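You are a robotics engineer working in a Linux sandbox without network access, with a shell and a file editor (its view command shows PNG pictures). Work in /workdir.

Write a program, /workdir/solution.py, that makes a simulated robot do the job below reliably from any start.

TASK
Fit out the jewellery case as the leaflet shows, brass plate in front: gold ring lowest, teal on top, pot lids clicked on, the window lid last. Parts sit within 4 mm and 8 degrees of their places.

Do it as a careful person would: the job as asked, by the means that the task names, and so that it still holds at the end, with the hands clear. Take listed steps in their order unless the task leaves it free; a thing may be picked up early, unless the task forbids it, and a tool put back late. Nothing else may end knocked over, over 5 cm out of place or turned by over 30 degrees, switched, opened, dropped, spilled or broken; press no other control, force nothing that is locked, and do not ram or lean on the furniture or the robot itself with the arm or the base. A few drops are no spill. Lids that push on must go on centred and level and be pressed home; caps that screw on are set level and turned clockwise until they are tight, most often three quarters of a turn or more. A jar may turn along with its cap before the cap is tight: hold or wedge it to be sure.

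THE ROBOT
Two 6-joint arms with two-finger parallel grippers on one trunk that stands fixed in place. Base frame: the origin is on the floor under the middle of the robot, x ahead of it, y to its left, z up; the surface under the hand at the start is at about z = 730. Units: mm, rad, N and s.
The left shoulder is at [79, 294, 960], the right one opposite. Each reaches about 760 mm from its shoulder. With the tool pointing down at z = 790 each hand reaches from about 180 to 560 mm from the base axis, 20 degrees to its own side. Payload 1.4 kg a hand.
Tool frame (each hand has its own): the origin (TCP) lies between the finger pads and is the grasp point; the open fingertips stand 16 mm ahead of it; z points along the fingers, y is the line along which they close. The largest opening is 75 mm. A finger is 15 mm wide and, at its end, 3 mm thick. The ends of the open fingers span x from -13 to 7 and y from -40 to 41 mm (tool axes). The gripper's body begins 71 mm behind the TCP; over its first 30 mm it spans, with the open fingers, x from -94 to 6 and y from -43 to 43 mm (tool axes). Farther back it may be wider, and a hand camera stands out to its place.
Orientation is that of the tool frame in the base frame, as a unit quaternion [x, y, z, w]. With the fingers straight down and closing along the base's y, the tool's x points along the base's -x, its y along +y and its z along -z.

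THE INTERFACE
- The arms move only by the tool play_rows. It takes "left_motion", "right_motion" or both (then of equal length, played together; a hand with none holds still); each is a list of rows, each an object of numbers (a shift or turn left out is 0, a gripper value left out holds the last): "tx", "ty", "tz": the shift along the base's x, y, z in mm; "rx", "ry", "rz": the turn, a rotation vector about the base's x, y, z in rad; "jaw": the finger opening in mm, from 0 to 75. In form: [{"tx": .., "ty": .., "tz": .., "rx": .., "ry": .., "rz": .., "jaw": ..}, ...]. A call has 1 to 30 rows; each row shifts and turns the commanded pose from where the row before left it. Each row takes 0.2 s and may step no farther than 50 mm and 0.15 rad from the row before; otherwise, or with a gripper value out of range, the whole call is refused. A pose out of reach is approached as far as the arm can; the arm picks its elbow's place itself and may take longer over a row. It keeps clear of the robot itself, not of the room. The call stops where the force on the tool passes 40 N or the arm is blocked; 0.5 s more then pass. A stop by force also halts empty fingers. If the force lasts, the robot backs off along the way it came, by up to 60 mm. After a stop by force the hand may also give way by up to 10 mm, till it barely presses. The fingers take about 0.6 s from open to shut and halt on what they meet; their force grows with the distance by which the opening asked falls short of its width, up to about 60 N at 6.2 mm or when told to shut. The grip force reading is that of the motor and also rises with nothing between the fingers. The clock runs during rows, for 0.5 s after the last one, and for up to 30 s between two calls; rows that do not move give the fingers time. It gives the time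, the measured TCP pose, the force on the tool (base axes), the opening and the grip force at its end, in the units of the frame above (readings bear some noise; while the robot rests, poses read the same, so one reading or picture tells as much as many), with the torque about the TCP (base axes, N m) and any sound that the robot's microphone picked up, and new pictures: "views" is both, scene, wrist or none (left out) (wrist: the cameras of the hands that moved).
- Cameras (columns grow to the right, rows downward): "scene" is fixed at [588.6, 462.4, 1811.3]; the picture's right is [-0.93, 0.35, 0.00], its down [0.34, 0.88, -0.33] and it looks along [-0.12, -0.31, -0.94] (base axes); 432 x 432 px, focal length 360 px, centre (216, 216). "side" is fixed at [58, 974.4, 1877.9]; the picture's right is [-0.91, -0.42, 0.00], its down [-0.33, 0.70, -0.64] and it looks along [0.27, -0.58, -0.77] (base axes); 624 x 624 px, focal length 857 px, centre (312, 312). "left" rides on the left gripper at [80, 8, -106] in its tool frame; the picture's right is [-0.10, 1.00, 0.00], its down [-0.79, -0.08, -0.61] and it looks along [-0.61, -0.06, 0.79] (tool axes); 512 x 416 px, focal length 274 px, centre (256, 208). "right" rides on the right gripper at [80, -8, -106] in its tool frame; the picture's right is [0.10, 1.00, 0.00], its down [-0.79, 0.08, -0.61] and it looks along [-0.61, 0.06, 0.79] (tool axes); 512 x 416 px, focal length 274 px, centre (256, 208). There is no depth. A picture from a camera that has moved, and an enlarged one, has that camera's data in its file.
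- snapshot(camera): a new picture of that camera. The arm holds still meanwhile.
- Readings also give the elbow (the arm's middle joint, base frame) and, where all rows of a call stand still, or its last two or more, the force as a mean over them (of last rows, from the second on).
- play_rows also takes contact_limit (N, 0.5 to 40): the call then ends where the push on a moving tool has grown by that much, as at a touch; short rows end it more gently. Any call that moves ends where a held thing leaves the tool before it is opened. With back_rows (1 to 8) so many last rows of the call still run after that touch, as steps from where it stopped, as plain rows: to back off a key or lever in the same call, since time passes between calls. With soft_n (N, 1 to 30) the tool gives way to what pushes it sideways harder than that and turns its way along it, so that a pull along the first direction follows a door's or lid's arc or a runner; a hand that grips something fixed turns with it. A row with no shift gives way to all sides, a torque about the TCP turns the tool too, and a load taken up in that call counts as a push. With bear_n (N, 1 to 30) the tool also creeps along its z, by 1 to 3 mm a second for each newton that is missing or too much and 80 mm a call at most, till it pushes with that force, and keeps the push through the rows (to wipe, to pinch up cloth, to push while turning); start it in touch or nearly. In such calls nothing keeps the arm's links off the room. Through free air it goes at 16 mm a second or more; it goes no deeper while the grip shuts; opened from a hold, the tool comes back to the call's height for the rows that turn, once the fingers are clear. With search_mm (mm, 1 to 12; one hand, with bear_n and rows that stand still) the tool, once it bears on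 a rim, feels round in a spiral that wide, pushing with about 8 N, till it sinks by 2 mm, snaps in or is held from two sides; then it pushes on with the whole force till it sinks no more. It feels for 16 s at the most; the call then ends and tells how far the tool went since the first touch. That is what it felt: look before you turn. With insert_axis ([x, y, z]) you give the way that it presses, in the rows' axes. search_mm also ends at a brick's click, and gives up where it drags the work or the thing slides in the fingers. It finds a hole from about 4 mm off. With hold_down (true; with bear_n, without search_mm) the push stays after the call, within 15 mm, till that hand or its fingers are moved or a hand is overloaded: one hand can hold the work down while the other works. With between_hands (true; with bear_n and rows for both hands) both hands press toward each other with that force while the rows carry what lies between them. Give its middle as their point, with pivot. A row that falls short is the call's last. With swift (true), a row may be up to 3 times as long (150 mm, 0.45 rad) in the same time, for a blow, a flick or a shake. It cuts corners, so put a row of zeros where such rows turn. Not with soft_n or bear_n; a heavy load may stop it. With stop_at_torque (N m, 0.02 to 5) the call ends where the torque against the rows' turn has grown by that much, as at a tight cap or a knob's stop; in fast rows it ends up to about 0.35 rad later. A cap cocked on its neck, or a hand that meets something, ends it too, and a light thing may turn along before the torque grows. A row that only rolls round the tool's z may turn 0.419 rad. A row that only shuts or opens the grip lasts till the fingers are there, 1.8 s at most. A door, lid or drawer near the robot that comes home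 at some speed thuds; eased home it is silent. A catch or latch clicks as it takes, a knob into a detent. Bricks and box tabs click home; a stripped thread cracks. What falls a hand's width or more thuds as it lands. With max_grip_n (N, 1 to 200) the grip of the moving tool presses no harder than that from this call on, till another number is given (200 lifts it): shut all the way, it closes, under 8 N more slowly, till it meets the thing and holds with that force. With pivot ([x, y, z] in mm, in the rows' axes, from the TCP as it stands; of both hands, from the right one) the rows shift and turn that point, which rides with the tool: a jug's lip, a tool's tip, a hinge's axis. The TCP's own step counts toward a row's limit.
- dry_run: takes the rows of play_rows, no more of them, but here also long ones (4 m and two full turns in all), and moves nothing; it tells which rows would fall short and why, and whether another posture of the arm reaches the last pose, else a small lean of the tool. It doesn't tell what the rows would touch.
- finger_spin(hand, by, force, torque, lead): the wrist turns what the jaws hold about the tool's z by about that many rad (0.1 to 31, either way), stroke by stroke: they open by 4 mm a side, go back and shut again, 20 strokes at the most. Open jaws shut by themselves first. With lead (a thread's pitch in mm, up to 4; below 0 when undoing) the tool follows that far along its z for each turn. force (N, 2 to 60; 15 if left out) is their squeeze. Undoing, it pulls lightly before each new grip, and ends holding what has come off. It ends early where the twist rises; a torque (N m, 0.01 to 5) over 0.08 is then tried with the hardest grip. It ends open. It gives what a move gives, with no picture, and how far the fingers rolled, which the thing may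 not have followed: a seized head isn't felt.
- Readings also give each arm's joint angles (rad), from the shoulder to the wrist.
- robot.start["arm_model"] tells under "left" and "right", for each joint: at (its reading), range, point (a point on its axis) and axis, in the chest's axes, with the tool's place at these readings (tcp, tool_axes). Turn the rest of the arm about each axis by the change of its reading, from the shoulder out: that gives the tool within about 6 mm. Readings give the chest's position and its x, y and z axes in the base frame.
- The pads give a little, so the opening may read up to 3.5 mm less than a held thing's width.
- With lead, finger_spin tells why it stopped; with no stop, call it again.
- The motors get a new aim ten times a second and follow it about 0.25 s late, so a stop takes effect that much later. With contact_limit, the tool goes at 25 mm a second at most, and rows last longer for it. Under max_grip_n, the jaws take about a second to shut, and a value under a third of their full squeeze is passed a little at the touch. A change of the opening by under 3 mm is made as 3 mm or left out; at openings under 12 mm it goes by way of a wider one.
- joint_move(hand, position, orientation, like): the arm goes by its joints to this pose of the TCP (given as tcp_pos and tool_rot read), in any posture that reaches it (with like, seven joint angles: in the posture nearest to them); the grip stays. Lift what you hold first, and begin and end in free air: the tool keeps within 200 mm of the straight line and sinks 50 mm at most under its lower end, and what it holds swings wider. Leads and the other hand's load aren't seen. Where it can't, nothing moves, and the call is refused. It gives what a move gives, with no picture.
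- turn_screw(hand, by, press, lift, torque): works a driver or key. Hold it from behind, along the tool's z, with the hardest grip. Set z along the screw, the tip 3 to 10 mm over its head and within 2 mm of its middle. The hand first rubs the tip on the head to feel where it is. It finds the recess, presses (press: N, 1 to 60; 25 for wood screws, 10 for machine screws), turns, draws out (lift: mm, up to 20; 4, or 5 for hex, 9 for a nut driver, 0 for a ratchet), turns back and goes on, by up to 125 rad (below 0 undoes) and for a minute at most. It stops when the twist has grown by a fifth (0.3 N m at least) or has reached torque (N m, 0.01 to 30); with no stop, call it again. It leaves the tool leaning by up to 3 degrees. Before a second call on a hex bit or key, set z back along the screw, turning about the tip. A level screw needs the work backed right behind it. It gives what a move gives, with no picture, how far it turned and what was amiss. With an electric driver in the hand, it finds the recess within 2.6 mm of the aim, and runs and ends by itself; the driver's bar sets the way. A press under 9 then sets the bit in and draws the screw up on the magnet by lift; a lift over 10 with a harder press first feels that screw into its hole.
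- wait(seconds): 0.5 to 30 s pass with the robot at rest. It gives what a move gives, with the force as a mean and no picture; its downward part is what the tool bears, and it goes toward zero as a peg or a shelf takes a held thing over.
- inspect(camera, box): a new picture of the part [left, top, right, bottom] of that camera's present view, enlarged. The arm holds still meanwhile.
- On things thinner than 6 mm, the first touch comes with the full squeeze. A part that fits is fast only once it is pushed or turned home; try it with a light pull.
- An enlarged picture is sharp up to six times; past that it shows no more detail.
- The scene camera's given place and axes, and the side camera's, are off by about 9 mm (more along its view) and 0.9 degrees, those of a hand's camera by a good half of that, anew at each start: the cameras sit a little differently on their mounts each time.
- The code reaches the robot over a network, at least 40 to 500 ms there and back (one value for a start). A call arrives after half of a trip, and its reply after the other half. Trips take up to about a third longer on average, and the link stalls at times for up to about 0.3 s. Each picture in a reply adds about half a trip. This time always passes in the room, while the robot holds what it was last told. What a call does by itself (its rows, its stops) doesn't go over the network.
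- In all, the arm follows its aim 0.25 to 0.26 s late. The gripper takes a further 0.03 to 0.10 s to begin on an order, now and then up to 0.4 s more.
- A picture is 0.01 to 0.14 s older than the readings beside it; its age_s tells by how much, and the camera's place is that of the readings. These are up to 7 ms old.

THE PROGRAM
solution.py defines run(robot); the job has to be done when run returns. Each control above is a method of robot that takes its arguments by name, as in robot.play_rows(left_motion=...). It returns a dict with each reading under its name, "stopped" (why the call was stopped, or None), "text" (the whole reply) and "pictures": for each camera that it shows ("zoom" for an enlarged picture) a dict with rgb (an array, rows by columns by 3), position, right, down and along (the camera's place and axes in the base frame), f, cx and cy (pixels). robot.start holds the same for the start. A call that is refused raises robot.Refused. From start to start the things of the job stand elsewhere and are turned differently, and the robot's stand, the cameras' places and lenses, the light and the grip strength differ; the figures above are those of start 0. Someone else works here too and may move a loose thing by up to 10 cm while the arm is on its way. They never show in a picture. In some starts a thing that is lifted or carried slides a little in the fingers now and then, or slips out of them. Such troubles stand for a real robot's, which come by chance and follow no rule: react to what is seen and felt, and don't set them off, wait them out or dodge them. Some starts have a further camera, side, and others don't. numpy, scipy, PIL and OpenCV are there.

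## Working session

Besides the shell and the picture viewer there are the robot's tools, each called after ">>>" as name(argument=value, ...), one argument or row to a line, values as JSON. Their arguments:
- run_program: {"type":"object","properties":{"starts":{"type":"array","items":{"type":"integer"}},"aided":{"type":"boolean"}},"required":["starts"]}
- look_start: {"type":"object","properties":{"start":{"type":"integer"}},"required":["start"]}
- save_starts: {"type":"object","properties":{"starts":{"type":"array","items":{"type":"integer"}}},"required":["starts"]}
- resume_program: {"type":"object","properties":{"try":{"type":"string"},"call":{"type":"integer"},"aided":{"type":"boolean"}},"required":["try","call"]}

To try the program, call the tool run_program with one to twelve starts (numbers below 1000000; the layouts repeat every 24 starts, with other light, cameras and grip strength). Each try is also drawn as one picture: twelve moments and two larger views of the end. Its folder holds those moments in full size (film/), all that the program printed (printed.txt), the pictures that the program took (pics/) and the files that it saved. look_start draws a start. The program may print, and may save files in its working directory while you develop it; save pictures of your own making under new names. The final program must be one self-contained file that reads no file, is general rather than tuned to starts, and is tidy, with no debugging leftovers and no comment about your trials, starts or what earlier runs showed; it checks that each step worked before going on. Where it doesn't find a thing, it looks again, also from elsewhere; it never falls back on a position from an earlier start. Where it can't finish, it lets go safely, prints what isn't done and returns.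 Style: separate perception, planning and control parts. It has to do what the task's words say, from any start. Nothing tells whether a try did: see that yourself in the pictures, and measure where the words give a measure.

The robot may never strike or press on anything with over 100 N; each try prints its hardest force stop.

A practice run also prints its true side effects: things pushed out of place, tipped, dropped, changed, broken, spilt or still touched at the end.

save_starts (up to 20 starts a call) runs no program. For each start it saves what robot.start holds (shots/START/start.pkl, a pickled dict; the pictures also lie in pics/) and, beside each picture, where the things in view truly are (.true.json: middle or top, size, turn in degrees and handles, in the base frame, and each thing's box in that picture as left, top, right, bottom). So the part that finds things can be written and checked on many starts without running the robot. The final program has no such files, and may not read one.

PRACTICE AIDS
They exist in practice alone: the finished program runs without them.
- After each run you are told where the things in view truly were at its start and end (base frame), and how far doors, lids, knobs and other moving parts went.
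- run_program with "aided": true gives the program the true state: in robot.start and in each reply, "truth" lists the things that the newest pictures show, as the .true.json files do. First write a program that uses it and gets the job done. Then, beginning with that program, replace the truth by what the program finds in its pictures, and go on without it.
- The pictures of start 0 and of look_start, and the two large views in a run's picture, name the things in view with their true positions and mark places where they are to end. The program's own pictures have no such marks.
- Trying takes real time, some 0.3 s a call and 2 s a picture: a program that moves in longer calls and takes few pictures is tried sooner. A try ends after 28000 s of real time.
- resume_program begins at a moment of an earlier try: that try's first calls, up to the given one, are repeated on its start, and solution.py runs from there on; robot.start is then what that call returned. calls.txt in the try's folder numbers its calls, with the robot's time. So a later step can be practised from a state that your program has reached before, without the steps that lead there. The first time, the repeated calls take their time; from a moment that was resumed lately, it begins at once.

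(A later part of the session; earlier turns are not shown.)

```bash
cd /workdir && cat src/50_plan.py
```

```text
# ============================================================================ planning

CRUISE = MAT + 74
Move = namedtuple('Move', 'hand grasp start opening release parting halt cost')


def bearing(hand, point):
    way = point - hand.kinematics.base
    return np.arctan2(way[1], way[0])


def view_poses(hand, point, distances, leans, scene, floor=CRUISE):
    """Safe postures in which the camera sees a point clear of the fingers: joint angles and cameras."""
    axes = np.array([tool_axes(yaw + bearing(hand, point), lean, side) for yaw, lean, side in grid(span(1.5, 0.375), leans, span(0.4, 0.4))])
    ahead = np.array([distance * unit(np.array([0, -above, 1])) for distance, above in grid(distances, [0.25, 0.42])])
    poses = np.repeat(axes, len(ahead), axis=0)
    poses[:, :3, 3] = point - apply(axes @ hand.calibration.mount, ahead).reshape(-1, 3)
    q, room = hand.kinematics.solve(poses)
    poses, q = poses[room > 0.14], q[room > 0.14]
    skin = apply(poses, Gripper(75).skin()[::2])
    safe = (skin[..., 2].min(1) > floor) & (stand_room(skin).min(1) > 25) & (scene.leaflet_room(skin).min(1) > 25)
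    return q[safe], poses[safe] @ hand.calibration.mount


def sight(cameras, spots, scene):
    """How well each camera shows each spot beyond its fingers and over the case's walls, and the direction in which it sees it."""
    way = spots - cameras[:, None, :3, 3]
    x, y, z = np.moveaxis(way @ cameras[:, :3, :3], -1, 0)
    framed = (np.abs(x) < 0.8 * z) & (y > -0.66 * z) & (y < -0.16 * z)
    at_rim = spots + way * np.maximum(scene.case[2, 3] + RIM - spots[:, 2:], 0) / way[..., 2:]
    walled, open_above = (largest(np.abs(apply(inverse(scene.case), points)[..., :2]) - (INNER_X, INNER_Y)) < 0 for points in (spots, at_rim))
    return framed * (open_above | ~walled) * np.abs(unit(way)[..., 2]) ** 1.5 * np.minimum(300 / norm(way, axis=-1), 1.3), unit(way)


def lookout(hand, scene, spots, known=(), floor=CRUISE + 10):
    """The posture that adds most to what the known views show of some spots, and how much it adds."""
    options = [view_poses(hand, spot, [220, 290, 370, 460], np.arange(-0.45, 0.8, 0.2), scene, floor) for spot in spots[::len(spots) // 9 + 1]]
    q, cameras = map(np.concatenate, zip(*options))
    if not len(q):
        return None, 0.0
    gain, directions = sight(cameras, spots, scene)
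    for view in known:
        quality, direction = sight(view.camera[None], spots, scene)
        alike = np.exp(-(norm(directions - direction, axis=-1) / 0.35) ** 2)
        gain *= 1 - np.minimum(quality / 0.6, 1) * (0.6 + 0.4 * alike)
    gain = gain.mean(1) / (1 + 0.04 * np.abs(q - hand.q).sum(1))
    return q[gain.argmax()], gain.max()


def end_view(hands, scene, part):
    """The hand, and its posture, whose camera best shows one end of a long part."""
    middle, length, options = apply(part.pose, part.shape.core.mean(0)), part.pose[:3, 0], []
    for hand in hands:
        q, cameras = view_poses(hand, middle, [220, 290, 370], np.arange(-0.45, 0.8, 0.2), scene, CRUISE + 10)
        for posture, eye in zip(q, cameras[:, :3, 3]):
            end = middle + length * np.sign((eye - middle) @ length) * part.shape.bounds[1][0]
            hidden = any(body.hides(end[None] - 5 * Z, eye)[0] for body in scene.bodies(but=part))
            options.append((min(abs(unit(eye - middle) @ length), 0.8) - norm(eye - middle) / 1500 - hidden, hand, posture))
    if not options:
        raise Trouble(f'no camera can be brought to look at the {part.name}')
    return max(options, key=lambda option: option[0])[1:]


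def clearance(limbs, others):
    return (norm(limbs[:, None, :3] - others[:, :3], axis=-1) - limbs[:, None, 3] - others[:, 3]).min()


def watch_post(helper, hand, scene, part, pose):
    """A posture, clear of the working hand, from which the helper best sees what that hand's camera cannot of a held part."""
    tool, middle = pose @ hand.grasp.pose, apply(pose, part.shape.core.mean(0))
    working = np.vstack([hand.kinematics.limbs(q) for q in (hand.q, hand.kinematics.solve(shift(-30 * Z) @ tool)[0])])
    q, cameras = view_poses(helper, middle, [270, 330, 400, 480], np.arange(-0.1, 1.1, 0.15), scene, CRUISE + 5)
    way = unit(cameras[:, :3, 3] - middle)
    merit = (0.25 + np.abs(way @ tool[:3, 1])) * np.minimum(way[:, 2] / 0.5, 1) / norm(cameras[:, :3, 3] - middle, axis=1) ** 0.5
    core = apply(pose, part.shape.core)
    blockers = [Body(Gripper(hand.gap), tool), Body(CASE, scene.case)]
    options = []
    for k in np.argsort(-merit):
        if clearance(helper.kinematics.limbs(q[k]), working) > 55:
            view = View(helper.robot.start['pictures'][helper.side], cameras[k], [Body(Gripper(75), helper.kinematics.pose(q[k]))])
            options.append((merit[k] * view.sees(core, blockers, 15).mean(), k))
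            if len(options) == 40:
                break
    for _, k in sorted(options, reverse=True):
        path = helper.kinematics.solve(np.array(route(helper, helper.kinematics.pose(q[k]), scene)))[0]
        if min(clearance(helper.kinematics.limbs(each), working) for each in path) > 45:
            return q[k]
    return None


def calibration_tour(hand, scene, count):
    """Postures that differ as much as they can and all show the case from safely above."""
    options = view_poses(hand, apply(scene.case, [0, 0, 30]), [230, 300, 380], [-0.15, 0.1, 0.35, 0.6], scene, MAT + 120)[0]
    chosen, scale = [hand.q], np.array([1, 1.5, 1.2, 1.2, 2, 0.6])
    while len(chosen) <= min(count, len(options)):
        chosen.append(options[norm((options[:, None] - chosen) * scale, axis=2).min(1).argmax()])
    tour, rest = chosen[:1], chosen[1:]
    while rest:
        tour.append(rest.pop(int(np.argmin(np.abs(np.array(rest) - tour[-1]).max(1)))))
    return tour[1:]


def straight(start, goal):
    """Poses along the straight way from one pose to another."""
    step = difference(goal, start)
    count = int(max(norm(step[:3]) / 8, norm(step[3:]) / 0.05)) + 1
    return [nudged(start, step * (k + 1) / count) for k in range(count)]


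def route(hand, goal, scene, load=np.zeros((0, 3))):
    """Poses along a way to the goal: up, across at a safe height and clear of the leaflet, and down."""
    points = np.vstack([Gripper(75).skin(), load])
    first, last = hover_over(hand.pose, load), hover_over(goal, load)
    ends = [hand.kinematics.confined(hand.kinematics.solve(pose)[0]) for pose in (first, last)]
    across = np.array([hover_over(hand.kinematics.pose(q), load) for q in np.linspace(*ends, 25)[1:-1]])
    ramp = np.minimum(np.arange(1, 24), np.arange(23, 0, -1)).clip(0, 4) / 4
    for _ in range(4):
        lack = np.maximum(30 * ramp - scene.leaflet_room(apply(across, points)).min(1), 0)
        across[:, 0, 3] -= np.maximum(lack, gaussian_filter1d(1.5 * lack, 2.5) * ramp)
        lack = np.maximum(25 * ramp - stand_room(apply(across, points)).min(1), 0)
        across[:, [0, 2], 3] += 0.7 * np.maximum(lack, gaussian_filter1d(1.5 * lack, 2.5) * ramp)[:, None]
    return straight(hand.pose, first) + list(across) + [last] + straight(last, goal)


def posture_costs(hand, tools):
    """How awkward it is for an arm to hold its tool at each pose and to lift it from there; a stretched arm is unsteady."""
    q, room = hand.kinematics.solve(tools)
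    lifted, lifted_room = hand.kinematics.solve(shift(Z * 70) @ tools)
    room, bend = np.minimum(room, lifted_room + 0.05), (q + lifted)[..., 2] / 2 - hand.kinematics.straight
    slant = np.arccos(np.clip(-tools[..., 2, 2], -1, 1))
    cost = 1.5 * slant ** 2 + 40 * np.maximum(0.35 - room, 0) ** 2 + 0.1 * q[..., 5] ** 2 + 0.5 * q[..., 4] ** 2
    return np.where((room > 0.03) & (slant < 1.1), cost + 45 * np.maximum(0.75 - bend, 0) ** 2, np.inf)


def crowding_costs(tools, opening, scene, part, ground):
    """How nearly the hand, opened so far, touches other things at each tool pose."""
    skin = Gripper(opening).skin()
    margin = np.interp(skin[:, 2], [-70, -20], [5, 0])
    points = apply(tools, skin)
    above = (points[..., 2] - ground - margin).min(1)
    cost = np.where(above > -0.5, 0.1 * np.maximum(3 - above, 0) ** 2, np.inf) + camera_costs(tools, scene)
    for room in scene.leaflet_room(points).min(1), stand_room(points).min(1) + 3:
        cost += np.where(room > 3, 0.005 * np.maximum(25 - room, 0) ** 2, np.inf)
    row, column = np.nonzero((points[..., 2] < MAT + 70) & np.isfinite(cost)[:, None])
    points, case = points[row, column], Body(CASE, scene.case)
    x, y, _ = points.T.copy()
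    for body in scene.bodies(but=part):
        near = np.flatnonzero(np.maximum(np.abs(x - body.pose[0, 3]), np.abs(y - body.pose[1, 3])) < norm(body.high[:2]) + 16)
        if not len(near):
            continue
        wanted = 4.0 if case.distance(body.pose[None, :3, 3], 60)[0] < 45 else 10.0
        room = np.full(len(tools), wanted)
        np.minimum.at(room, row[near], body.distance(points[near], 16) - margin[column[near]])
        cost += np.where(room > 0.05 * wanted, 4 * (1 - room / wanted) ** 2, np.inf)
    return cost


def release_opening(width):
    return min(max(width + 4, 13), 75)


def pick_openings(width):
    """Openings with which to come down on a thing, each with its cost."""
    return [(min(width + 20, 75), 0.0), (min(width + 10, 75), 1.0), (release_opening(width), 3.0)]


def release_openings(width):
    """Openings with which to let go of a thing, each with its cost."""
    return [(opening, 0.15 * cost) for opening, cost in pick_openings(width)]


def repeat_costs(hand, tools, part):
    """How much each tool pose resembles those with which the hand has had no luck at this part."""
    cost = np.zeros(tools.shape[:-2])
    for side, tool in part.failures:
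        turned = norm(tools[..., :3, :3] - tool[:3, :3], axis=(-2, -1)) / 0.4
        cost += 2.5 * (side == hand.side) * np.exp(-turned ** 2 - (norm(tools[..., :3, 3] - tool[:3, 3], axis=-1) / 30) ** 2)
    return cost


def sway(hand, kind, pose):
    """The motion that takes a part from its place to where it is when it has just swung in, near side first."""
    gate = kind.gates[-1]
    if not gate.dip:
        return np.eye(4)
    return shift(gate.dip * Z - 2 * outward_of(hand, pose)) @ entry(hand, kind, pose, gate)[0] @ inverse(pose)


def camera_costs(tools, scene):
    """How near the hand's camera comes to the mat, and how far it sinks behind the walls while the hand works in the case."""
    heights = apply(tools, [Gripper.EYE])[:, 0, 2] - MAT
    return 0.03 * np.maximum(36 - heights, 0) ** 2 + 0.002 * np.maximum(RIM + 35 - heights, 0) ** 2 * scene.within_case(tools[0])


def grasp_table(hand, scene, part, grasps, variants, openings, ground, motion=np.eye(4)):
    """For each grasp of a part its least cost over some (pose, cost) variants, with that pose and opening.

    There has to be room for the open fingers, and for the closed ones after a further motion.
    """
    poses = np.array([pose @ twin for pose, _ in variants for twin in part.kind.twins])
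    tools = poses[:, None] @ np.array([grasp.pose for grasp in grasps])
    base = posture_costs(hand, tools) + repeat_costs(hand, tools, part)
    base += np.repeat([cost for _, cost in variants], len(part.kind.twins))[:, None]
    widths, ranks = np.array([grasp.width for grasp in grasps]), base.argsort(0).argsort(0)
    cost, chosen = np.full(base.shape, np.inf), np.zeros(base.shape)
    for width, (first, last) in itertools.product(np.unique(widths), itertools.pairwise([0, 2, 8, np.inf])):
        for opening, extra in openings(width):
            todo = (base + extra < cost.min(0)) & (widths == width) & (first <= ranks) & (ranks < last)
            crowding = np.zeros(base.shape)
            for stage, gap in (np.eye(4), opening), (motion, width):
                if todo.any():
                    crowding[todo] = np.maximum(crowding[todo], crowding_costs(stage @ tools[todo], gap, scene, part, ground))
                    todo &= base + extra + crowding < cost
            cost[todo], chosen[todo] = base[todo] + extra + crowding[todo], opening
    best, columns = cost.argmin(0), np.arange(len(grasps))
    return cost[best, columns], poses[best], chosen[best, columns]


def lowest(shape, pose):
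    return apply(pose, shape.hull)[:, 2].min()


def pick_variants(part):
    """The part's pose, and for light blocks and racked dividers also poses into which closing fingers will ease it."""
    variants = [(part.pose, 0.0)]
    if part.kind in (ROLL, PILLOW) and not part.inside:
        centre = apply(part.pose, [0, 0, 18])
        variants += [(turn(Z * angle * DEG, centre) @ part.pose, 0.22 * abs(angle)) for angle in (10, -10, 20, -20)]
        if tilt_of(part.pose) < 0.5:
            variants += [(part.pose @ turn(X * angle * DEG, 20 * Z), 0.25 * abs(angle)) for angle in (8, -8, 14, -14)]
    if part.racked:
        variants += [(part.pose @ turn(X * angle * DEG, 4 * Z), 0.15 * abs(angle)) for angle in (4, -4, 7, -7)]
    return variants


def halts(hands, scene, part):
    """Roomy spots on the mat, away from the stand, where a part can be put down for a new grasp: handy for both arms, or for one."""
    spots = apply(scene.table, grid(np.arange(-185, 90, 15), np.arange(-410, 420, 15), [0]))
    spots[:, 2] = MAT
    room = np.min([body.distance(spots + Z * height, 90) for body in scene.bodies(but=part) for height in (6, 20)], axis=0)
    room -= norm(part.shape.hull[:, :2], axis=1).max()
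    reaches = [norm(spots[:, :2] - hand.kinematics.base[:2], axis=1) for hand in hands]
    chosen = []
    for reach in [np.maximum(*reaches)] * 3 + reaches:
        cost = np.where(room > 8, np.abs(reach - 420) / 30 - np.minimum(room, 35) / 15 + np.maximum(285 - spots[:, 0], 0) / 12, np.inf)
        if np.isfinite(cost.min()):
            chosen.append(spots[cost.argmin()])
            room[norm(spots - chosen[-1], axis=1) < 50] = 0
    return chosen


def destination(scene, part):
    """Where a part belongs now: in the case, and in line with the parts that it goes onto or between."""
    place = part.place.copy()
    if part.onto:
        place[:2, 3] = np.mean([apply(inverse(scene.case) @ other.pose, 28 * Z)[:2] for other in part.onto], axis=0)
    return scene.case @ place


def misplacement(scene, part, pose):
    """How far a part at a pose is from its place, as a share of the 4 mm and 8 degrees that are allowed; less in a seat."""
    pose, middle = inverse(scene.case) @ pose, np.mean(part.shape.bounds, axis=0)
    place, at = nearest_twin(part.kind, part.place, pose), apply(pose, middle)
    if part.kind is ROLL:
        # Its cell is so tight that a roll cannot be too far toward a wall.
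        at[:2] = at[:2].clip((CELL_X - 0.7, CELL_Y - 24), (CELL_X + 0.7, CELL_Y + 24))
    x, y, z = at - apply(place, middle)
    return max(norm([x, y, max(z, 0)]) / 4, norm(difference(pose, place)[3:]) / ((5 if part.kind.releases is NESTING else 8) * DEG))


def is_plugged(scene, lid):
    """Whether a pot lid's plug is in the mouth of its pot all round, so that a press will send it home."""
    feet = apply(inverse(destination(scene, lid)) @ lid.pose, lid.kind.feet)
    return norm(feet.mean(0)[:2]) < 2.2 and feet[:, 2].mean() < lid.kind.gates[0].height - 1.7


def nearest_twin(kind, pose, near):
    """Of the poses that look the same as this one, that which is turned least from another."""
    if kind.round:
        return pose @ turn(Z * yaw_of(inverse(pose) @ near))
    return min(pose @ kind.twins, key=lambda twin: norm(difference(twin, near)[3:]))


def outward_of(hand, pose):
    return unit((pose[:3, 3] - hand.kinematics.base) * [1, 1, 0])


def entry(hand, kind, pose, gate):
    """A part's pose tipped so that its near side enters a gate first, and weights that turn a miss there into shares of the play."""
    outward = outward_of(hand, pose)
    arms = kind.feet @ pose[:3, :3].T * [1, 1, 0]
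    reach = arms @ outward
    spin = np.linalg.lstsq(np.cross(arms, Z), gate.dip * reach / max(reach.max(), 15), rcond=1e-3)[0]
    axes = _spin(2, np.arctan2(outward[1], outward[0]) if kind.round else yaw_of(pose))
    tilts = 1.7 / np.maximum(np.abs(kind.feet[:, 1::-1]).max(0), 35)
    return turn(spin, pose[:3, 3]) @ pose, np.kron(np.eye(2), axes.T) / np.r_[gate.play[:2], 1, tilts, gate.play[2]][:, None]


def clear_aim(part, gate):
    """By how much a part is held aside of its place, along and across that, while it passes a gate."""
    if part.kind is not ROLL:
        return np.zeros(2)
    inward = 3.5 if gate.height > 0 else 1.2 * min(part.repairs, 1)
    return np.array([gate.aside, inward * (CELL_Y - part.place[1, 3]) / 22])


def likeliest_aim(play, catches):
    """Where a gate most likely is, from where it is seen, given the aims at which a part has caught on it."""
    offsets = grid(span(2, 0.25), span(2, 0.25))
    odds = np.exp(-0.5 * np.sum(offsets ** 2, axis=1))
    for catch in catches:
        odds *= 1 - 0.45 * np.exp(-np.sum((offsets - catch / play) ** 2, axis=1))
    return offsets[odds.argmax()] * play


def plug_aim(hand, place, count):
    """Where to aim a pot lid that has caught so many times: mostly to either side of its swing, where it has the least play."""
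    outward, (along, across) = outward_of(hand, place), [(0, 0), (0, 0), (0.2, 0.9), (0.2, -0.9), (1, 0), (0.4, -1.5), (0.4, 1.5)][count]
    return ((along * outward + across * np.cross(Z, outward)) @ place[:3, :3])[:2]


def hover_over(tool, load=np.zeros((0, 3))):
    """The tool pose raised until the hand and its load are clear of everything on the table."""
    points = apply(tool, np.vstack([Gripper(75).skin(), load]))
    levels = np.where(stand_room(points * [1, 1, 0]) < 15, STAND_TOP + 15, CRUISE)
    return shift(Z * max(0, (levels - points[:, 2]).max())) @ tool


def order_by_reach(hands, scene):
    """Within the leaflet's step for the soft parts and the post, take the near ones first: they are in the way of the far."""
    slots = [k for k, part in enumerate(scene.parts) if part.kind in (POST, PILLOW, ROLL)]
    places = [part.place for part in scene.parts if part.kind is ROLL]
    ordered = sorted((scene.parts[k] for k in slots), key=lambda part: min(norm(part.pose[:3, 3] - hand.kinematics.base) for hand in hands))
    for k, part in zip(slots, ordered):
        scene.parts[k], part.place = part, places.pop(0) if part.kind is ROLL else part.place
    rolls = [part for part in ordered if part.kind is ROLL]
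    rolls[-1].onto = rolls[:-1]


def find_blocker(hands, scene, part):
    """The loose part without which an arm could take this one, if there is any."""
    loose = [other for other in scene.parts if other is not part and not other.inside and other.kind.radius < 50 and other.pose is not None]
    loose.sort(key=lambda other: norm(other.pose[:3, 3] - part.pose[:3, 3]))
    trial = copy.copy(scene)
    for count, other in enumerate(loose[:5], 1):
        trial.parts = [each for each in scene.parts if each not in loose[:count]]
        if plan_move(hands, trial, part):
            return other
    return None


def plan_press(hands, scene, part):
    """The hand, and its tool pose, with which shut fingers press most squarely on the middle of a pot lid."""
    grasps, options = pinches(0, [(0, 0, 14)]), []
    for hand in hands:
        costs, poses, _ = grasp_table(hand, scene, part, grasps, [(destination(scene, part), 0.0)], lambda _: [(0, 0.0)], MAT)
        tools = poses @ np.array([grasp.pose for grasp in grasps])
        costs += 6 * (1 + tools[:, 2, 2])
        options.append((costs.min(), hand, tools[costs.argmin()]))
    return min(options, key=lambda option: option[0])[1:]


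def plan_move(hands, scene, part, holder=None, aside=False):
    """The next move on the cheapest way of a part to its place: straight there, or to a halt for a new grasp.

    If a hand holds the part already, the move goes on from the grip that it has. A part that is only to be
    put aside goes to a halt. Gives None where there is no way.
    """
    def tables(variants, openings, ground, motions=(np.eye(4), np.eye(4))):
        rows = [grasp_table(hand, scene, part, grasps, variants, openings, ground, motion) for hand, motion in zip(hands, motions)]
        return [np.array(column) for column in zip(*rows)]

    grasps = part.kind.grasps + ([holder.grasp] if holder else [])
    goal, own = destination(scene, part), np.array([grasp.cost for grasp in grasps])
    pick, starts, openings = tables(pick_variants(part), pick_openings, lowest(part.shape, part.pose))
    if holder:
        pick[:] = np.inf
        pick[hands.index(holder), -1] = 0
    onward, releases, partings = tables([(goal @ pose, cost) for pose, cost in part.kind.releases], release_openings, MAT,
                                        [sway(hand, part.kind, goal) for hand in hands])
    halting = np.zeros(onward.shape, bool)
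    if not np.isfinite(pick.min()):
        return None
    if aside or (part.kind.radius < 50 and (pick + own + onward).min() > onward.min() + 4.5):
        rests = part.kind.rests if part.kind is ROLL and tilt_of(part.pose) > 0.5 else part.kind.rests[:1]
        tipped = UPRIGHT + (rocked((0, 10.5, 0), (12, 20), 0.1) if len(rests) > 1 else [])
        stops = []
        for spot, rest in itertools.product(halts(hands, scene, part), rests):
            upright = tilt_of(rest) < 0.1
            for yaw in [0] if part.kind.round else np.arange(0, 180 if upright else 360, 30) * DEG:
                pose = standing(*spot, yaw) @ rest
                put = tables([(pose @ change, cost) for change, cost in (tipped if upright else UPRIGHT)], release_openings, MAT)
                stops.append((put, tables([(pose, 0.0)], pick_openings, MAT)[0]))
        for _ in rests:
            known = np.zeros(onward.shape) if aside else onward.copy()
            onward[aside] = np.inf
            for (put, poses, gaps), again in stops:
                via = put + 3 + (again + own + known).min()
                better = via < onward
                onward[better], releases[better], partings[better], halting[better] = via[better], poses[better], gaps[better], True
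    total = pick + own + onward
    best = np.unravel_index(total.argmin(), total.shape)
    if not np.isfinite(total[best]):
        return None
    return Move(hands[best[0]], grasps[best[1]], inverse(part.pose) @ starts[best], openings[best],
                releases[best] if halting[best] else inverse(goal) @ releases[best], partings[best], halting[best], total[best])
```

```bash
cd /workdir && cat src/12_things.py | sed -n 1,275p; ls runs | tail -14; for s in 169 170 173 189; do echo == $s; cat runs/042_start$s/printed.txt | head -40; done
```

```text
MAT = 736.0

# The case frame: x away from the brass plate, y to the left, z up from the underside.
INNER_X, INNER_Y, FLOOR, RIB_TOP, RIM = 77.0, 112.0, 6.0, 34.0, 55.7
CROSSING, CELL_X, CELL_Y = 38.17, 39.75, 76.33
POT_SEATS = {'white': (-CELL_X, CELL_Y), 'red': (-CELL_X, 0), 'green': (-CELL_X, -CELL_Y)}
POST_SEAT = (CELL_X, 0)
RACK_SLOTS = (40, 0, -40)


def _case():
    shape = Shape().rectangle(85, 120, 0).rectangle(85, 120, RIM)
    shape.rectangle(INNER_X, INNER_Y, FLOOR).rectangle(INNER_X, INNER_Y, RIM)
    shape.block((-85, -120, 0), (85, 120, FLOOR))
    for sign in (1, -1):
        shape.block((sign * INNER_X, -120, 0), (sign * 85, 120, RIM))
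        shape.block((-85, sign * INNER_Y, 0), (85, sign * 120, RIM))
        for side in (1, -1):
            shape.line((side * 85, sign * 120, 0), (side * 85, sign * 120, RIM))
            shape.block((side * 3.1, sign * (INNER_Y - 3), 0), (side * 6.1, sign * INNER_Y, RIB_TOP))
            for y in (CROSSING, -CROSSING):
                shape.block((sign * (INNER_X - 3), y + side * 3.1, 0), (sign * INNER_X, y + side * 6.1, RIB_TOP))
    for seat in [*POT_SEATS.values(), POST_SEAT]:
        shape.arc(np.r_[seat, 7.6], 24.4, radius=1.4)
    return shape


def _divider(half, notches, mouth):
    """A plate along x with notches that run from its middle height to the edge at the height mouth."""
    shape = Shape().block((-half, -2.5, 0), (half, 2.5, 34), edges=True)
    for x, y in itertools.product(notches, (2.5, -2.5)):
        shape.line((x - 3, y, mouth), (x - 3, y, 17), (x + 3, y, 17), (x + 3, y, mouth))
        shape.line((x + 1.2 * y, -2.5, mouth), (x + 1.2 * y, 2.5, mouth))
    return shape


def _rack():
    shape = Shape()
    for near, far in ((-60, -43.2), (-36.8, -3.2), (3.2, 36.8), (43.2, 60)):
        shape.block((near, -61, 0), (far, 61, 13.5), edges=True)
    return shape


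def _roll():
    """A block whose two long upper edges are rounded."""
    shape = Shape().block((-35.5, -10.5, 0), (35.5, 10.5, 27)).block((-35.5, -10.5, 2), (35.5, 10.5, 36), 9).rectangle(35.4, 10.4, 0.1)
    for sign in (1, -1):
        shape.line((-35.5, sign * 1.5, 27), (35.5, sign * 1.5, 27), radius=9).line((sign * 35.4, -1.5, 35.9), (sign * 35.4, 1.5, 35.9))
        for x in (35.4, -35.4):
            shape.arc(np.array([x, sign * 1.5, 27]), 8.9, sign * Y, Z, np.pi / 2).line((x, sign * 10.4, 0), (x, sign * 10.4, 27))
    return shape


def _window_lid():
    shape = Shape().rectangle(85, 120, 7).rectangle(85, 120, 15).rectangle(63.2, 98.2, 15)
    for sign in (1, -1):
        shape.block((sign * 85, -120, 7), (sign * 63.2, 120, 15)).block((-85, sign * 120, 7), (85, sign * 98.2, 15))
        shape.block((sign * 76, -111, 0), (sign * 70, 111, 7)).block((-76, sign * 111, 0), (76, sign * 105, 7))
    return shape.tube(0, 11.4, 27.3, 38.6).circle(11.3, 38.7).circle(11.3, 27.3).tube(0, 5.7, 14, 27.3)


CASE, RACK = _case(), _rack()

Grasp = namedtuple('Grasp', 'pose width cost')

# A height at which a part can catch on something. A narrow gate has a play, which tells how well the part
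# has to be lined up there (along its x and y, and about z), and a dip, by which its near side goes ahead.
# Where only one end of the part can catch, it is held so far aside along its x.
Gate = namedtuple('Gate', 'height play dip aside', defaults=(None, 0, 0))
AT_RIM, AT_SEAT = Gate(RIM - FLOOR), Gate(3)


def pinches(width, tips, yaw=0.0, cost=0.0):
    """Grasps from above at every lean, with the fingertips at each of the given points."""
    return [Grasp(shift(tip) @ tool_axes(yaw, lean) @ shift([-np.clip(10 * lean, -2, 2), 0, -Gripper.TIP]), width, cost)
            for tip in tips for lean in np.r_[np.arange(-30, 46, 7.5), 50, 55, 60] * DEG]


def pinches_round(width, centre, axes, cost):
    """Grasps of a middle point from all sides, closing along the y of the given axes."""
    return [Grasp(shift(centre) @ axes @ turn(Y * lean) @ turn(Z * flip) @ shift(-10 * Z), width, cost)
            for lean in np.arange(0, 360, 10) * DEG for flip in (0, np.pi)]


def rocked(edge, degrees, cost):
    """Poses tipped either way over a lower edge along x, from which a thing falls back on its foot."""
    return [(turn(-X * sign * angle * DEG, np.array(edge) * [1, sign, 1]), cost * angle)
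            for angle in degrees for sign in (1, -1)]


def raised(variants, heights):
    """The variants, and each of them let go from some mm higher."""
    return [(shift(Z * height) @ pose, cost + 0.25 * height) for pose, cost in variants for height in (0, *heights)]


UPRIGHT = [(np.eye(4), 0.0)]

# A round foot goes into its seat tipped, so that one edge dips in with room to spare, and is then slid home.
NESTING = [(turn(Z * yaw) @ shift(-3 * Y) @ turn(-X * 12 * DEG, 22 * Y), 0.3 * np.cos(yaw) ** 2) for yaw in np.arange(8) * np.pi / 4]


def rim_points(radius):
    return [apply(turn(Z * angle), radius * X) for angle in np.arange(8) * np.pi / 4]


class Kind:
    """A kind of part and how it is handled.

    order: into how many equal turns about z its symmetry divides.
    play: how well it has to be lined up on its way down: along its x and y, and about z.
    releases: poses, relative to its place, in which it may be let go, each with a cost.
    rests: the ways it may lie on the table.
    wobble: how far it may lean there.
    watched: whether the other hand's camera is to watch it go in.
    feet: the points on which it catches.
    weight: in N, where that matters to the arm.
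    proud: how far above its goal it may be held up and still count as in.
    """

    def __init__(self, shape, order, grasps=(), gates=(), play=None, releases=UPRIGHT, rests=(np.eye(4),),
                 wobble=0.02, squeeze=30, watched=False, feet=((0, 0, 0),), weight=0.0, proud=3.2):
        self.shape, self.grasps, self.gates, self.play, self.releases = shape, grasps, gates, play, releases
        self.rests, self.wobble, self.squeeze, self.watched, self.round = rests, wobble, squeeze, watched, order > 2
        self.feet, self.weight, self.proud = np.array(feet, float), weight, proud
        self.twins = np.array([turn(Z * 2 * np.pi * k / order) for k in range(order)])
        self.radius = norm(shape.ridges[:, :2], axis=1).max() + shape.ridges[:, 6].max() * (not self.round)

    @property
    def snug(self):
        """Whether the place itself guides the part over the last few mm."""
        return self not in (PILLOW, ROLL)

    @property
    def stride(self):
        """The length of the steps in which the part is lowered."""
        return 4.5 if self.watched or self is ROLL else 7.0

    @property
    def tolerance(self):
        """How exactly the part is to be lined up: along and about the axes of the base."""
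        tilt = 0.12 if self is RING else np.clip(0.7 / self.radius, 0.006, 0.02)
        return np.array([*self.play[:2], 1.0, tilt, tilt, min(self.play[2], 0.1)])


LONG_DIVIDER = Kind(_divider(111.5, [CROSSING, -CROSSING], 34), 2,
                    pinches(5, [(0, 0, 19)]) + pinches(5, [(x, 0, 19) for x in (18, -18)], cost=0.3)
                    + pinches(5, [(x, 0, 19) for x in (58, -58)], cost=1.5),
                    [Gate(RIM - FLOOR, (0.35, 2, 0.02), 1.2), Gate(RIB_TOP - FLOOR, (1.5, 0.45, 0.003))], (0.5, 0.5, 0.004),
                    UPRIGHT + [(shift(Z * (28 - 1 / (angle * DEG))) @ turn(X * sign * angle * DEG), angle / 2)
                               for angle in (2.5, 4, 5.5, 7, 9) for sign in (1, -1)],
                    squeeze=55, watched=True, feet=[(110, 0, 0), (-110, 0, 0)], weight=0.2)
SHORT_DIVIDER = Kind(_divider(76.5, [0], 0), 2, pinches(5, [(x, 0, 19) for x in (17, -17, 24, -24)]),
                     [Gate(RIM - FLOOR, (0.6, 2, 0.025), 1.5), Gate(RIB_TOP - FLOOR), Gate(17)], (0.7, 0.4, 0.005),
                     squeeze=55, watched=True, feet=[(75, 0, 0), (-75, 0, 0)])
PILLOW = Kind(Shape().block((-31, -22, 0), (31, 22, 36.2), 10.4, edges=True), 2,
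              pinches(44, [(0, 0, 16)]) + pinches(62, [(0, 0, 18)], np.pi / 2, cost=0.5)
              + pinches(44, [(-8, 0, 21)], cost=2) + pinches(62, [(0, -3, 21)], np.pi / 2, cost=2.5),
              [AT_RIM], (1.0, 1.0, 0.02), raised(UPRIGHT + rocked((0, 11.6, 10.4), (8, 16, 24), 0.08), (6, 12, 18)), wobble=0.08, proud=7)
ROLL = Kind(_roll(), 2,
            pinches(21, [(0, 0, 18), (0, 0, 22)]) + pinches(21, [(x, 0, 20) for x in (12, -12)], cost=0.3)
            + pinches(21, [(-20, 0, 21)], cost=1.5) + pinches(71, [(0, -2, 23), (0, -2, 27)], np.pi / 2, cost=4)
            + pinches_round(71, (0, 0, 17), turn(Z * np.pi / 2), 3) + pinches_round(36, (0, 0, 18), turn(X * np.pi / 2), 1),
            [AT_RIM._replace(aside=-2.5), Gate(34, aside=0.5)], (0.7, 0.7, 0.012), raised(UPRIGHT + rocked((0, 10.5, 0), (8, 13, 18), 0.06), (4, 8, 12, 16)),
            (np.eye(4), shift([0, 18, 10.5]) @ turn(X * np.pi / 2)), 0.08)
POST = Kind(Shape().tube(0, 22, 0, 7.5).tube(0, 7.5, 7.5, 40).circle(21.9, 7.4).circle(21.9, 0.1).circle(7.5, 7.5).circle(4.4, 44),
            24, pinches(15, [(0, 0, 22)]), [AT_RIM, AT_SEAT], (0.9, 0.9, 9), NESTING,
            rests=(np.eye(4), turn(X * 0.26)), wobble=0.08, feet=rim_points(22))
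RING = Kind(Shape().tube(9, 12, 0.7, 8.3).circle(12, 8.3).circle(12, 0.7).circle(9, 8.3).circle(9, 0.7),
            24, pinches(24, [(0, 0, 2.8)]), [Gate(37)], (0.9, 0.9, 9), raised(UPRIGHT, (4, 8, 12)))
POT = Kind(Shape().tube(19, 22, 0, 32).tube(0, 21, 0, 3).circle(22, 31.8).circle(19, 31.8).circle(22, 0),
           24, pinches(44, [(0, 0, 16), (0, 0, 21)]), [AT_RIM, AT_SEAT], (0.9, 0.9, 9), NESTING, feet=rim_points(22))
POT_LID = Kind(Shape().tube(0, 22, 6, 14).tube(0, 18.2, 0, 6).circle(22, 13.9).circle(22, 6).circle(18.1, 0.4).circle(6.6, 14),
               24, pinches(44, [(0, 0, 7.8)]), [Gate(6, (0.7, 0.4, 9), 1.6)], (0.5, 0.5, 9),
               squeeze=55, watched=True, feet=rim_points(18.2), proud=4.9)
LIDDED = shift(27 * Z)
LIDDED_POT = Kind(Shape().tube(0, 22, 0, 41).circle(22, 40.9).circle(22, 0).circle(6.6, 41),
                  24, POT.grasps, POT.gates, POT.play, NESTING, feet=POT.feet)
WINDOW_LID = Kind(_window_lid(), 2, [grasp for yaw in np.arange(12) * np.pi / 12 for grasp in pinches(22.8, [(0, 0, 26)], yaw)],
                  [Gate(7, (0.75, 0.6, 0.0045), 1.8)], (0.6, 0.6, 0.004),
                  squeeze=55, watched=True, feet=grid([76, -76], [111, -111], [0]), weight=2.0)


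class Part:
    """One part: where it belongs in the case, and where it was last seen."""

    def __init__(self, name, kind, colour, place, onto=()):
        self.name, self.kind, self.shape, self.colour, self.place, self.onto = name, kind, kind.shape, colour, place, onto
        self.pose, self.failures, self.repairs = None, [], 0
        self.inside = self.racked = False

    @property
    def body(self):
        return Body(self.shape, self.pose)


def leaflet_steps():
    """All parts, in the order in which the leaflet puts them in."""
    across = np.pi / 2
    parts = [Part('long divider', LONG_DIVIDER, 'pine', standing(0, 0, FLOOR, across))]
    parts += [Part('short divider', SHORT_DIVIDER, 'pine', standing(0, y, FLOOR)) for y in (-CROSSING, CROSSING)]
    post = Part('ring post', POST, 'black', standing(*POST_SEAT, FLOOR))
    parts += [Part('pillow', PILLOW, 'blue', standing(CELL_X, -CELL_Y, FLOOR, across)), post]
    parts += [Part('ring roll', ROLL, 'pink', standing(CELL_X, CELL_Y + y, FLOOR)) for y in (22, -21.3, 0.3)]
    parts += [Part(f'{colour} ring', RING, colour, standing(*POST_SEAT, FLOOR + 7.5 + 9 * level), [post])
              for level, colour in enumerate(('gold', 'silver', 'teal'))]
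    pots = [Part(f'{colour} pot', POT, colour, standing(*seat, FLOOR)) for colour, seat in list(POT_SEATS.items())[::-1]]
    parts += pots + [Part(f'{pot.name} lid', POT_LID, pot.colour, shift(26 * Z) @ pot.place, [pot]) for pot in pots]
    return parts + [Part('window lid', WINDOW_LID, 'walnut', standing(0, 0, RIM - 7))]


class Scene:
    """What is known of the table: the case, the parts, and what else must not be touched."""

    def __init__(self, case):
        self.case = self.table = case
        self.parts, self.rack, self.disturbed = leaflet_steps(), None, False

    def place_case(self, pose):
        """Take a better pose for the empty case; the table is laid out round where that stood at first."""
        self.case, self.table = pose, self.table if self.disturbed else pose

    def add_rack(self, pose):
        self.rack = Body(RACK, pose)
        for part, x in zip(self.parts, RACK_SLOTS):
            part.pose, part.racked = pose @ standing(x, 0, 5, np.pi / 2), True

    def loaded_rack(self):
        """The rack and the dividers in it as one part."""
        back = inverse(self.rack.pose)
        shape = Assembly([Body(RACK, np.eye(4))] + [Body(part.shape, back @ part.pose) for part in self.parts if part.racked])
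        rack = Part('divider rack', Kind(shape, 1), 'pine', None)
        rack.pose = self.rack.pose
        return rack

    def without_rack(self):
        scene = copy.copy(self)
        scene.rack, scene.parts = None, [part for part in self.parts if not part.racked]
        return scene

    def move_rack(self, pose):
        for part in self.parts:
            if part.racked:
                part.pose = pose @ inverse(self.rack.pose) @ part.pose
        self.rack = Body(RACK, pose)

    def move_case(self, pose):
        """Put the case, with all that is in it, at a new pose."""
        for part in self.parts:
            if part.inside:
                part.pose = pose @ inverse(self.case) @ part.pose
        self.case = pose

    def within_case(self, pose):
        return (np.abs(apply(inverse(self.case), pose[:3, 3])[:2]) < (85, 120)).all()

    def bodies(self, but=None):
        known = [part.body for part in self.parts if part.pose is not None and part is not but]
        return [Body(CASE, self.case), *known, *filter(None, [self.rack])]

    def filled_case(self, but=None):
        """The case and its contents as one shape."""
        back = inverse(self.case)
        return Assembly([Body(CASE, np.eye(4))] + [Body(part.shape, back @ part.pose)
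                                                   for part in self.parts if part.inside and part is not but])

    def leaflet_room(self, points):
        """How far points are from the leaflet, which leans back on its stand behind the case."""
        x, y, z = np.moveaxis(apply(inverse(self.table), points), -1, 0)
        return np.max([0.88 * (138 + 0.5 * z - x), y - 265, -225 - y, z - 290], axis=0)
040_start165
041_start165
042_start169
042_start170
042_start173
042_start174
042_start177
042_start179
042_start181
042_start182
042_start184
042_start189
043_start184
043_start189
== 169
Trying again: no arm can take the pillow to its place.
Trying again: no arm can take the pillow to its place.
Trying again: no arm can take the pillow to its place.
Trying again: no arm can take the pillow to its place.
Trying again: no arm can take the pillow to its place.
Trying again: no arm can take the pillow to its place.
Trying again: no arm can take the pillow to its place.
Trying again: no arm can take the pillow to its place.
Trying again: no arm can take the pillow to its place.
Trying again: no arm can take the pillow to its place.
Trying again: no arm can take the pillow to its place.
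Stopped: the pillow could not be brought to its place (no arm can take the pillow to its place).
Not done: pillow, ring roll, ring roll, ring roll, gold ring, silver ring, teal ring, green pot, red pot, white pot, green pot lid, red pot lid, white pot lid, window lid.
== 170
Trying again: the white pot lid does not go in.
Trying again: the case is not where it was.
Trying again: the white pot lid does not come off its pot.
Trying again: the white pot has come down on the wall of its seat.
Trying again: the fingers did not close on the white pot.
Trying again: the fingers did not close on the white pot.
Trying again: the fingers did not close on the white pot.
Trying again: the fingers did not close on the white pot.
Trying again: the fingers did not close on the white pot.
Trying again: the fingers did not close on the white pot.
Trying again: the fingers did not close on the white pot.
Trying again: the fingers did not close on the white pot.
Trying again: the white pot could not be brought to its place (the fingers did not close on the white pot).
Trying again: no arm can take the white pot lid to its place.
Trying again: no arm can take the white pot lid to its place.
Trying again: no arm can take the white pot lid to its place.
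Trying again: no arm can take the white pot lid to its place.
Trying again: the fingers did not close on the white pot lid.
Trying again: the fingers did not close on the white pot lid.
Trying again: the fingers did not close on the white pot lid.
Stopped: the white pot lid could not be brought to its place (the fingers did not close on the white pot lid).
Not done: white pot lid, window lid.
== 173
Trying again: the fingers did not close on the pillow.
Trying again: the fingers did not close on the pillow.
Trying again: the fingers did not close on the pillow.
Trying again: the fingers did not close on the pillow.
Trying again: the ring roll is not under the hand.
Trying again: no arm can take the ring roll to its place.
Trying again: no arm can take the ring roll to its place.
Trying again: no arm can take the ring roll to its place.
Trying again: no arm can take the ring roll to its place.
Trying again: no arm can take the ring roll to its place.
Trying again: no arm can take the ring roll to its place.
Trying again: no arm can take the ring roll to its place.
Trying again: no arm can take the ring roll to its place.
Trying again: no arm can take the ring roll to its place.
Trying again: no arm can take the ring roll to its place.
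Trying again: no arm can take the ring roll to its place.
Stopped: the ring roll could not be brought to its place (no arm can take the ring roll to its place).
Not done: ring roll, gold ring, silver ring, teal ring, green pot, red pot, white pot, green pot lid, red pot lid, white pot lid, window lid.
== 189
Trying again: the right arm stopped: stopped in row 3 (right hand): the arm was blocked; the commanded pose is now the measured one.
Trying again: the right arm stopped: stopped in row 4 (right hand): the arm was blocked; the commanded pose is now the measured one.
Trying again: the right arm stopped: stopped in row 3 (right hand): the arm was blocked; the commanded pose is now the measured one.
Trying again: the right arm stopped: stopped in row 3 (right hand): the arm was blocked; the commanded pose is now the measured one.
Trying again: the right arm stopped: stopped in row 3 (right hand): the arm was blocked; the commanded pose is now the measured one.
Trying again: the right arm stopped: stopped in row 3 (right hand): the arm was blocked; the commanded pose is now the measured one.
Trying again: the right arm stopped: stopped in row 3 (right hand): the arm was blocked; the commanded pose is now the measured one.
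Trying again: the right arm stopped: stopped in row 3 (right hand): the arm was blocked; the commanded pose is now the measured one.
Trying again: the right arm stopped: stopped in row 3 (right hand): the arm was blocked; the commanded pose is now the measured one.
Trying again: the case is not where it was.
Trying again: the right arm stopped: stopped in row 3 (right hand): the arm was blocked; the commanded pose is now the measured one.
Trying again: the right arm stopped: stopped in row 3 (right hand): the arm was blocked; the commanded pose is now the measured one.
Stopped: the ring roll could not be brought to its place (the right arm stopped: stopped in row 3 (right hand): the arm was blocked; the commanded pose is now the measured one).
Not done: ring roll, pillow, ring roll, ring roll, gold ring, silver ring, teal ring, green pot, red pot, white pot, green pot lid, red pot lid, white pot lid, window lid.
```

```bash
cd /workdir && cat dev/pl.py; ls runs/042_start169; ls runs/042_start169/pics | wc -l; python3 dev/pl.py 042_start169 0 9999 | tail -22; tail -30 runs/042_start169/calls.txt
```

```text
"""pl.py RUN first last -> list pictures;  pl.py RUN n n n ... m -> montage"""
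import sys,glob,json,cv2,numpy as np
d=glob.glob('/workdir/runs/'+sys.argv[1]+'*')[0]
P={}
for f in glob.glob(d+'/pics/*.json'):
    if 'true' in f: continue
    P.setdefault(int(f.split('/')[-1].split('_')[0]),[]).append(f)
if sys.argv[-1]=='m':
    T=[]
    for n in sys.argv[2:-1]:
        for f in P[int(n)]:
            im=cv2.resize(cv2.imread(f[:-5]+'.png'),(512,416));cv2.putText(im,f.split('/')[-1][:-5],(3,410),0,.6,(0,255,255),1);T.append(im)
    c=3 if len(T)<=9 else 4
    while len(T)%c: T.append(T[0]*0)
    cv2.imwrite('/workdir/tmp/m.png',np.vstack([np.hstack(T[i:i+c]) for i in range(0,len(T),c)]))
else:
    for n in sorted(P):
        if int(sys.argv[2])<=n<=int(sys.argv[3]):
            for f in P[n]:
                j=json.load(open(f));print(n,f.split('_')[-1][:-5],np.round(j['position']).astype(int).tolist(),np.round(j['along'],2).tolist(),round(j['f']))
calls.txt
film
film.png
pics
printed.txt
solution.py
312
424 right [571, -125, 957] [0.0, 0.64, -0.77] 274
425 zoom [571, -125, 957] [0.0, 0.64, -0.77] 826
429 right [571, -126, 968] [0.0, 0.64, -0.77] 274
430 zoom [571, -126, 968] [0.0, 0.64, -0.77] 866
432 right [500, -3, 960] [0.64, -0.42, -0.65] 274
433 zoom [500, -3, 960] [0.64, -0.42, -0.65] 851
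436 right [499, -2, 971] [0.64, -0.42, -0.64] 274
437 zoom [499, -2, 972] [0.64, -0.42, -0.64] 884
439 right [571, -126, 956] [0.01, 0.64, -0.77] 274
440 zoom [571, -126, 956] [0.01, 0.64, -0.77] 826
443 right [571, -128, 965] [0.0, 0.64, -0.77] 274
444 zoom [571, -128, 965] [0.0, 0.64, -0.77] 857
447 right [501, -4, 960] [0.64, -0.42, -0.64] 274
448 zoom [501, -4, 960] [0.64, -0.42, -0.64] 845
451 right [501, -3, 970] [0.64, -0.42, -0.64] 274
452 zoom [501, -3, 970] [0.64, -0.42, -0.64] 883
454 right [572, -125, 956] [0.0, 0.64, -0.77] 274
455 zoom [572, -125, 956] [0.0, 0.64, -0.77] 826
458 right [572, -127, 967] [0.0, 0.64, -0.77] 274
459 zoom [572, -127, 967] [0.0, 0.64, -0.77] 857
461 right [501, -3, 961] [0.64, -0.42, -0.64] 274
462 zoom [501, -3, 961] [0.64, -0.42, -0.64] 851
383 903.2 s inspect
384 910.6 s play_rows
385 912.4 s play_rows
386 912.8 s snapshot
387 913.4 s inspect
388 921.5 s play_rows
389 923.0 s play_rows
390 923.7 s inspect
391 931.3 s play_rows
392 933.0 s play_rows
393 933.4 s snapshot
394 934.0 s inspect
395 942.3 s play_rows
396 943.6 s play_rows
397 944.3 s inspect
398 952.2 s play_rows
399 953.9 s play_rows
400 954.3 s snapshot
401 955.0 s inspect
402 963.1 s play_rows
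403 964.4 s play_rows
404 965.0 s inspect
405 972.4 s play_rows
406 974.1 s play_rows
407 974.5 s snapshot
408 975.1 s inspect
409 983.3 s play_rows
410 984.6 s play_rows
411 985.2 s inspect
412 998.0 s play_rows
```

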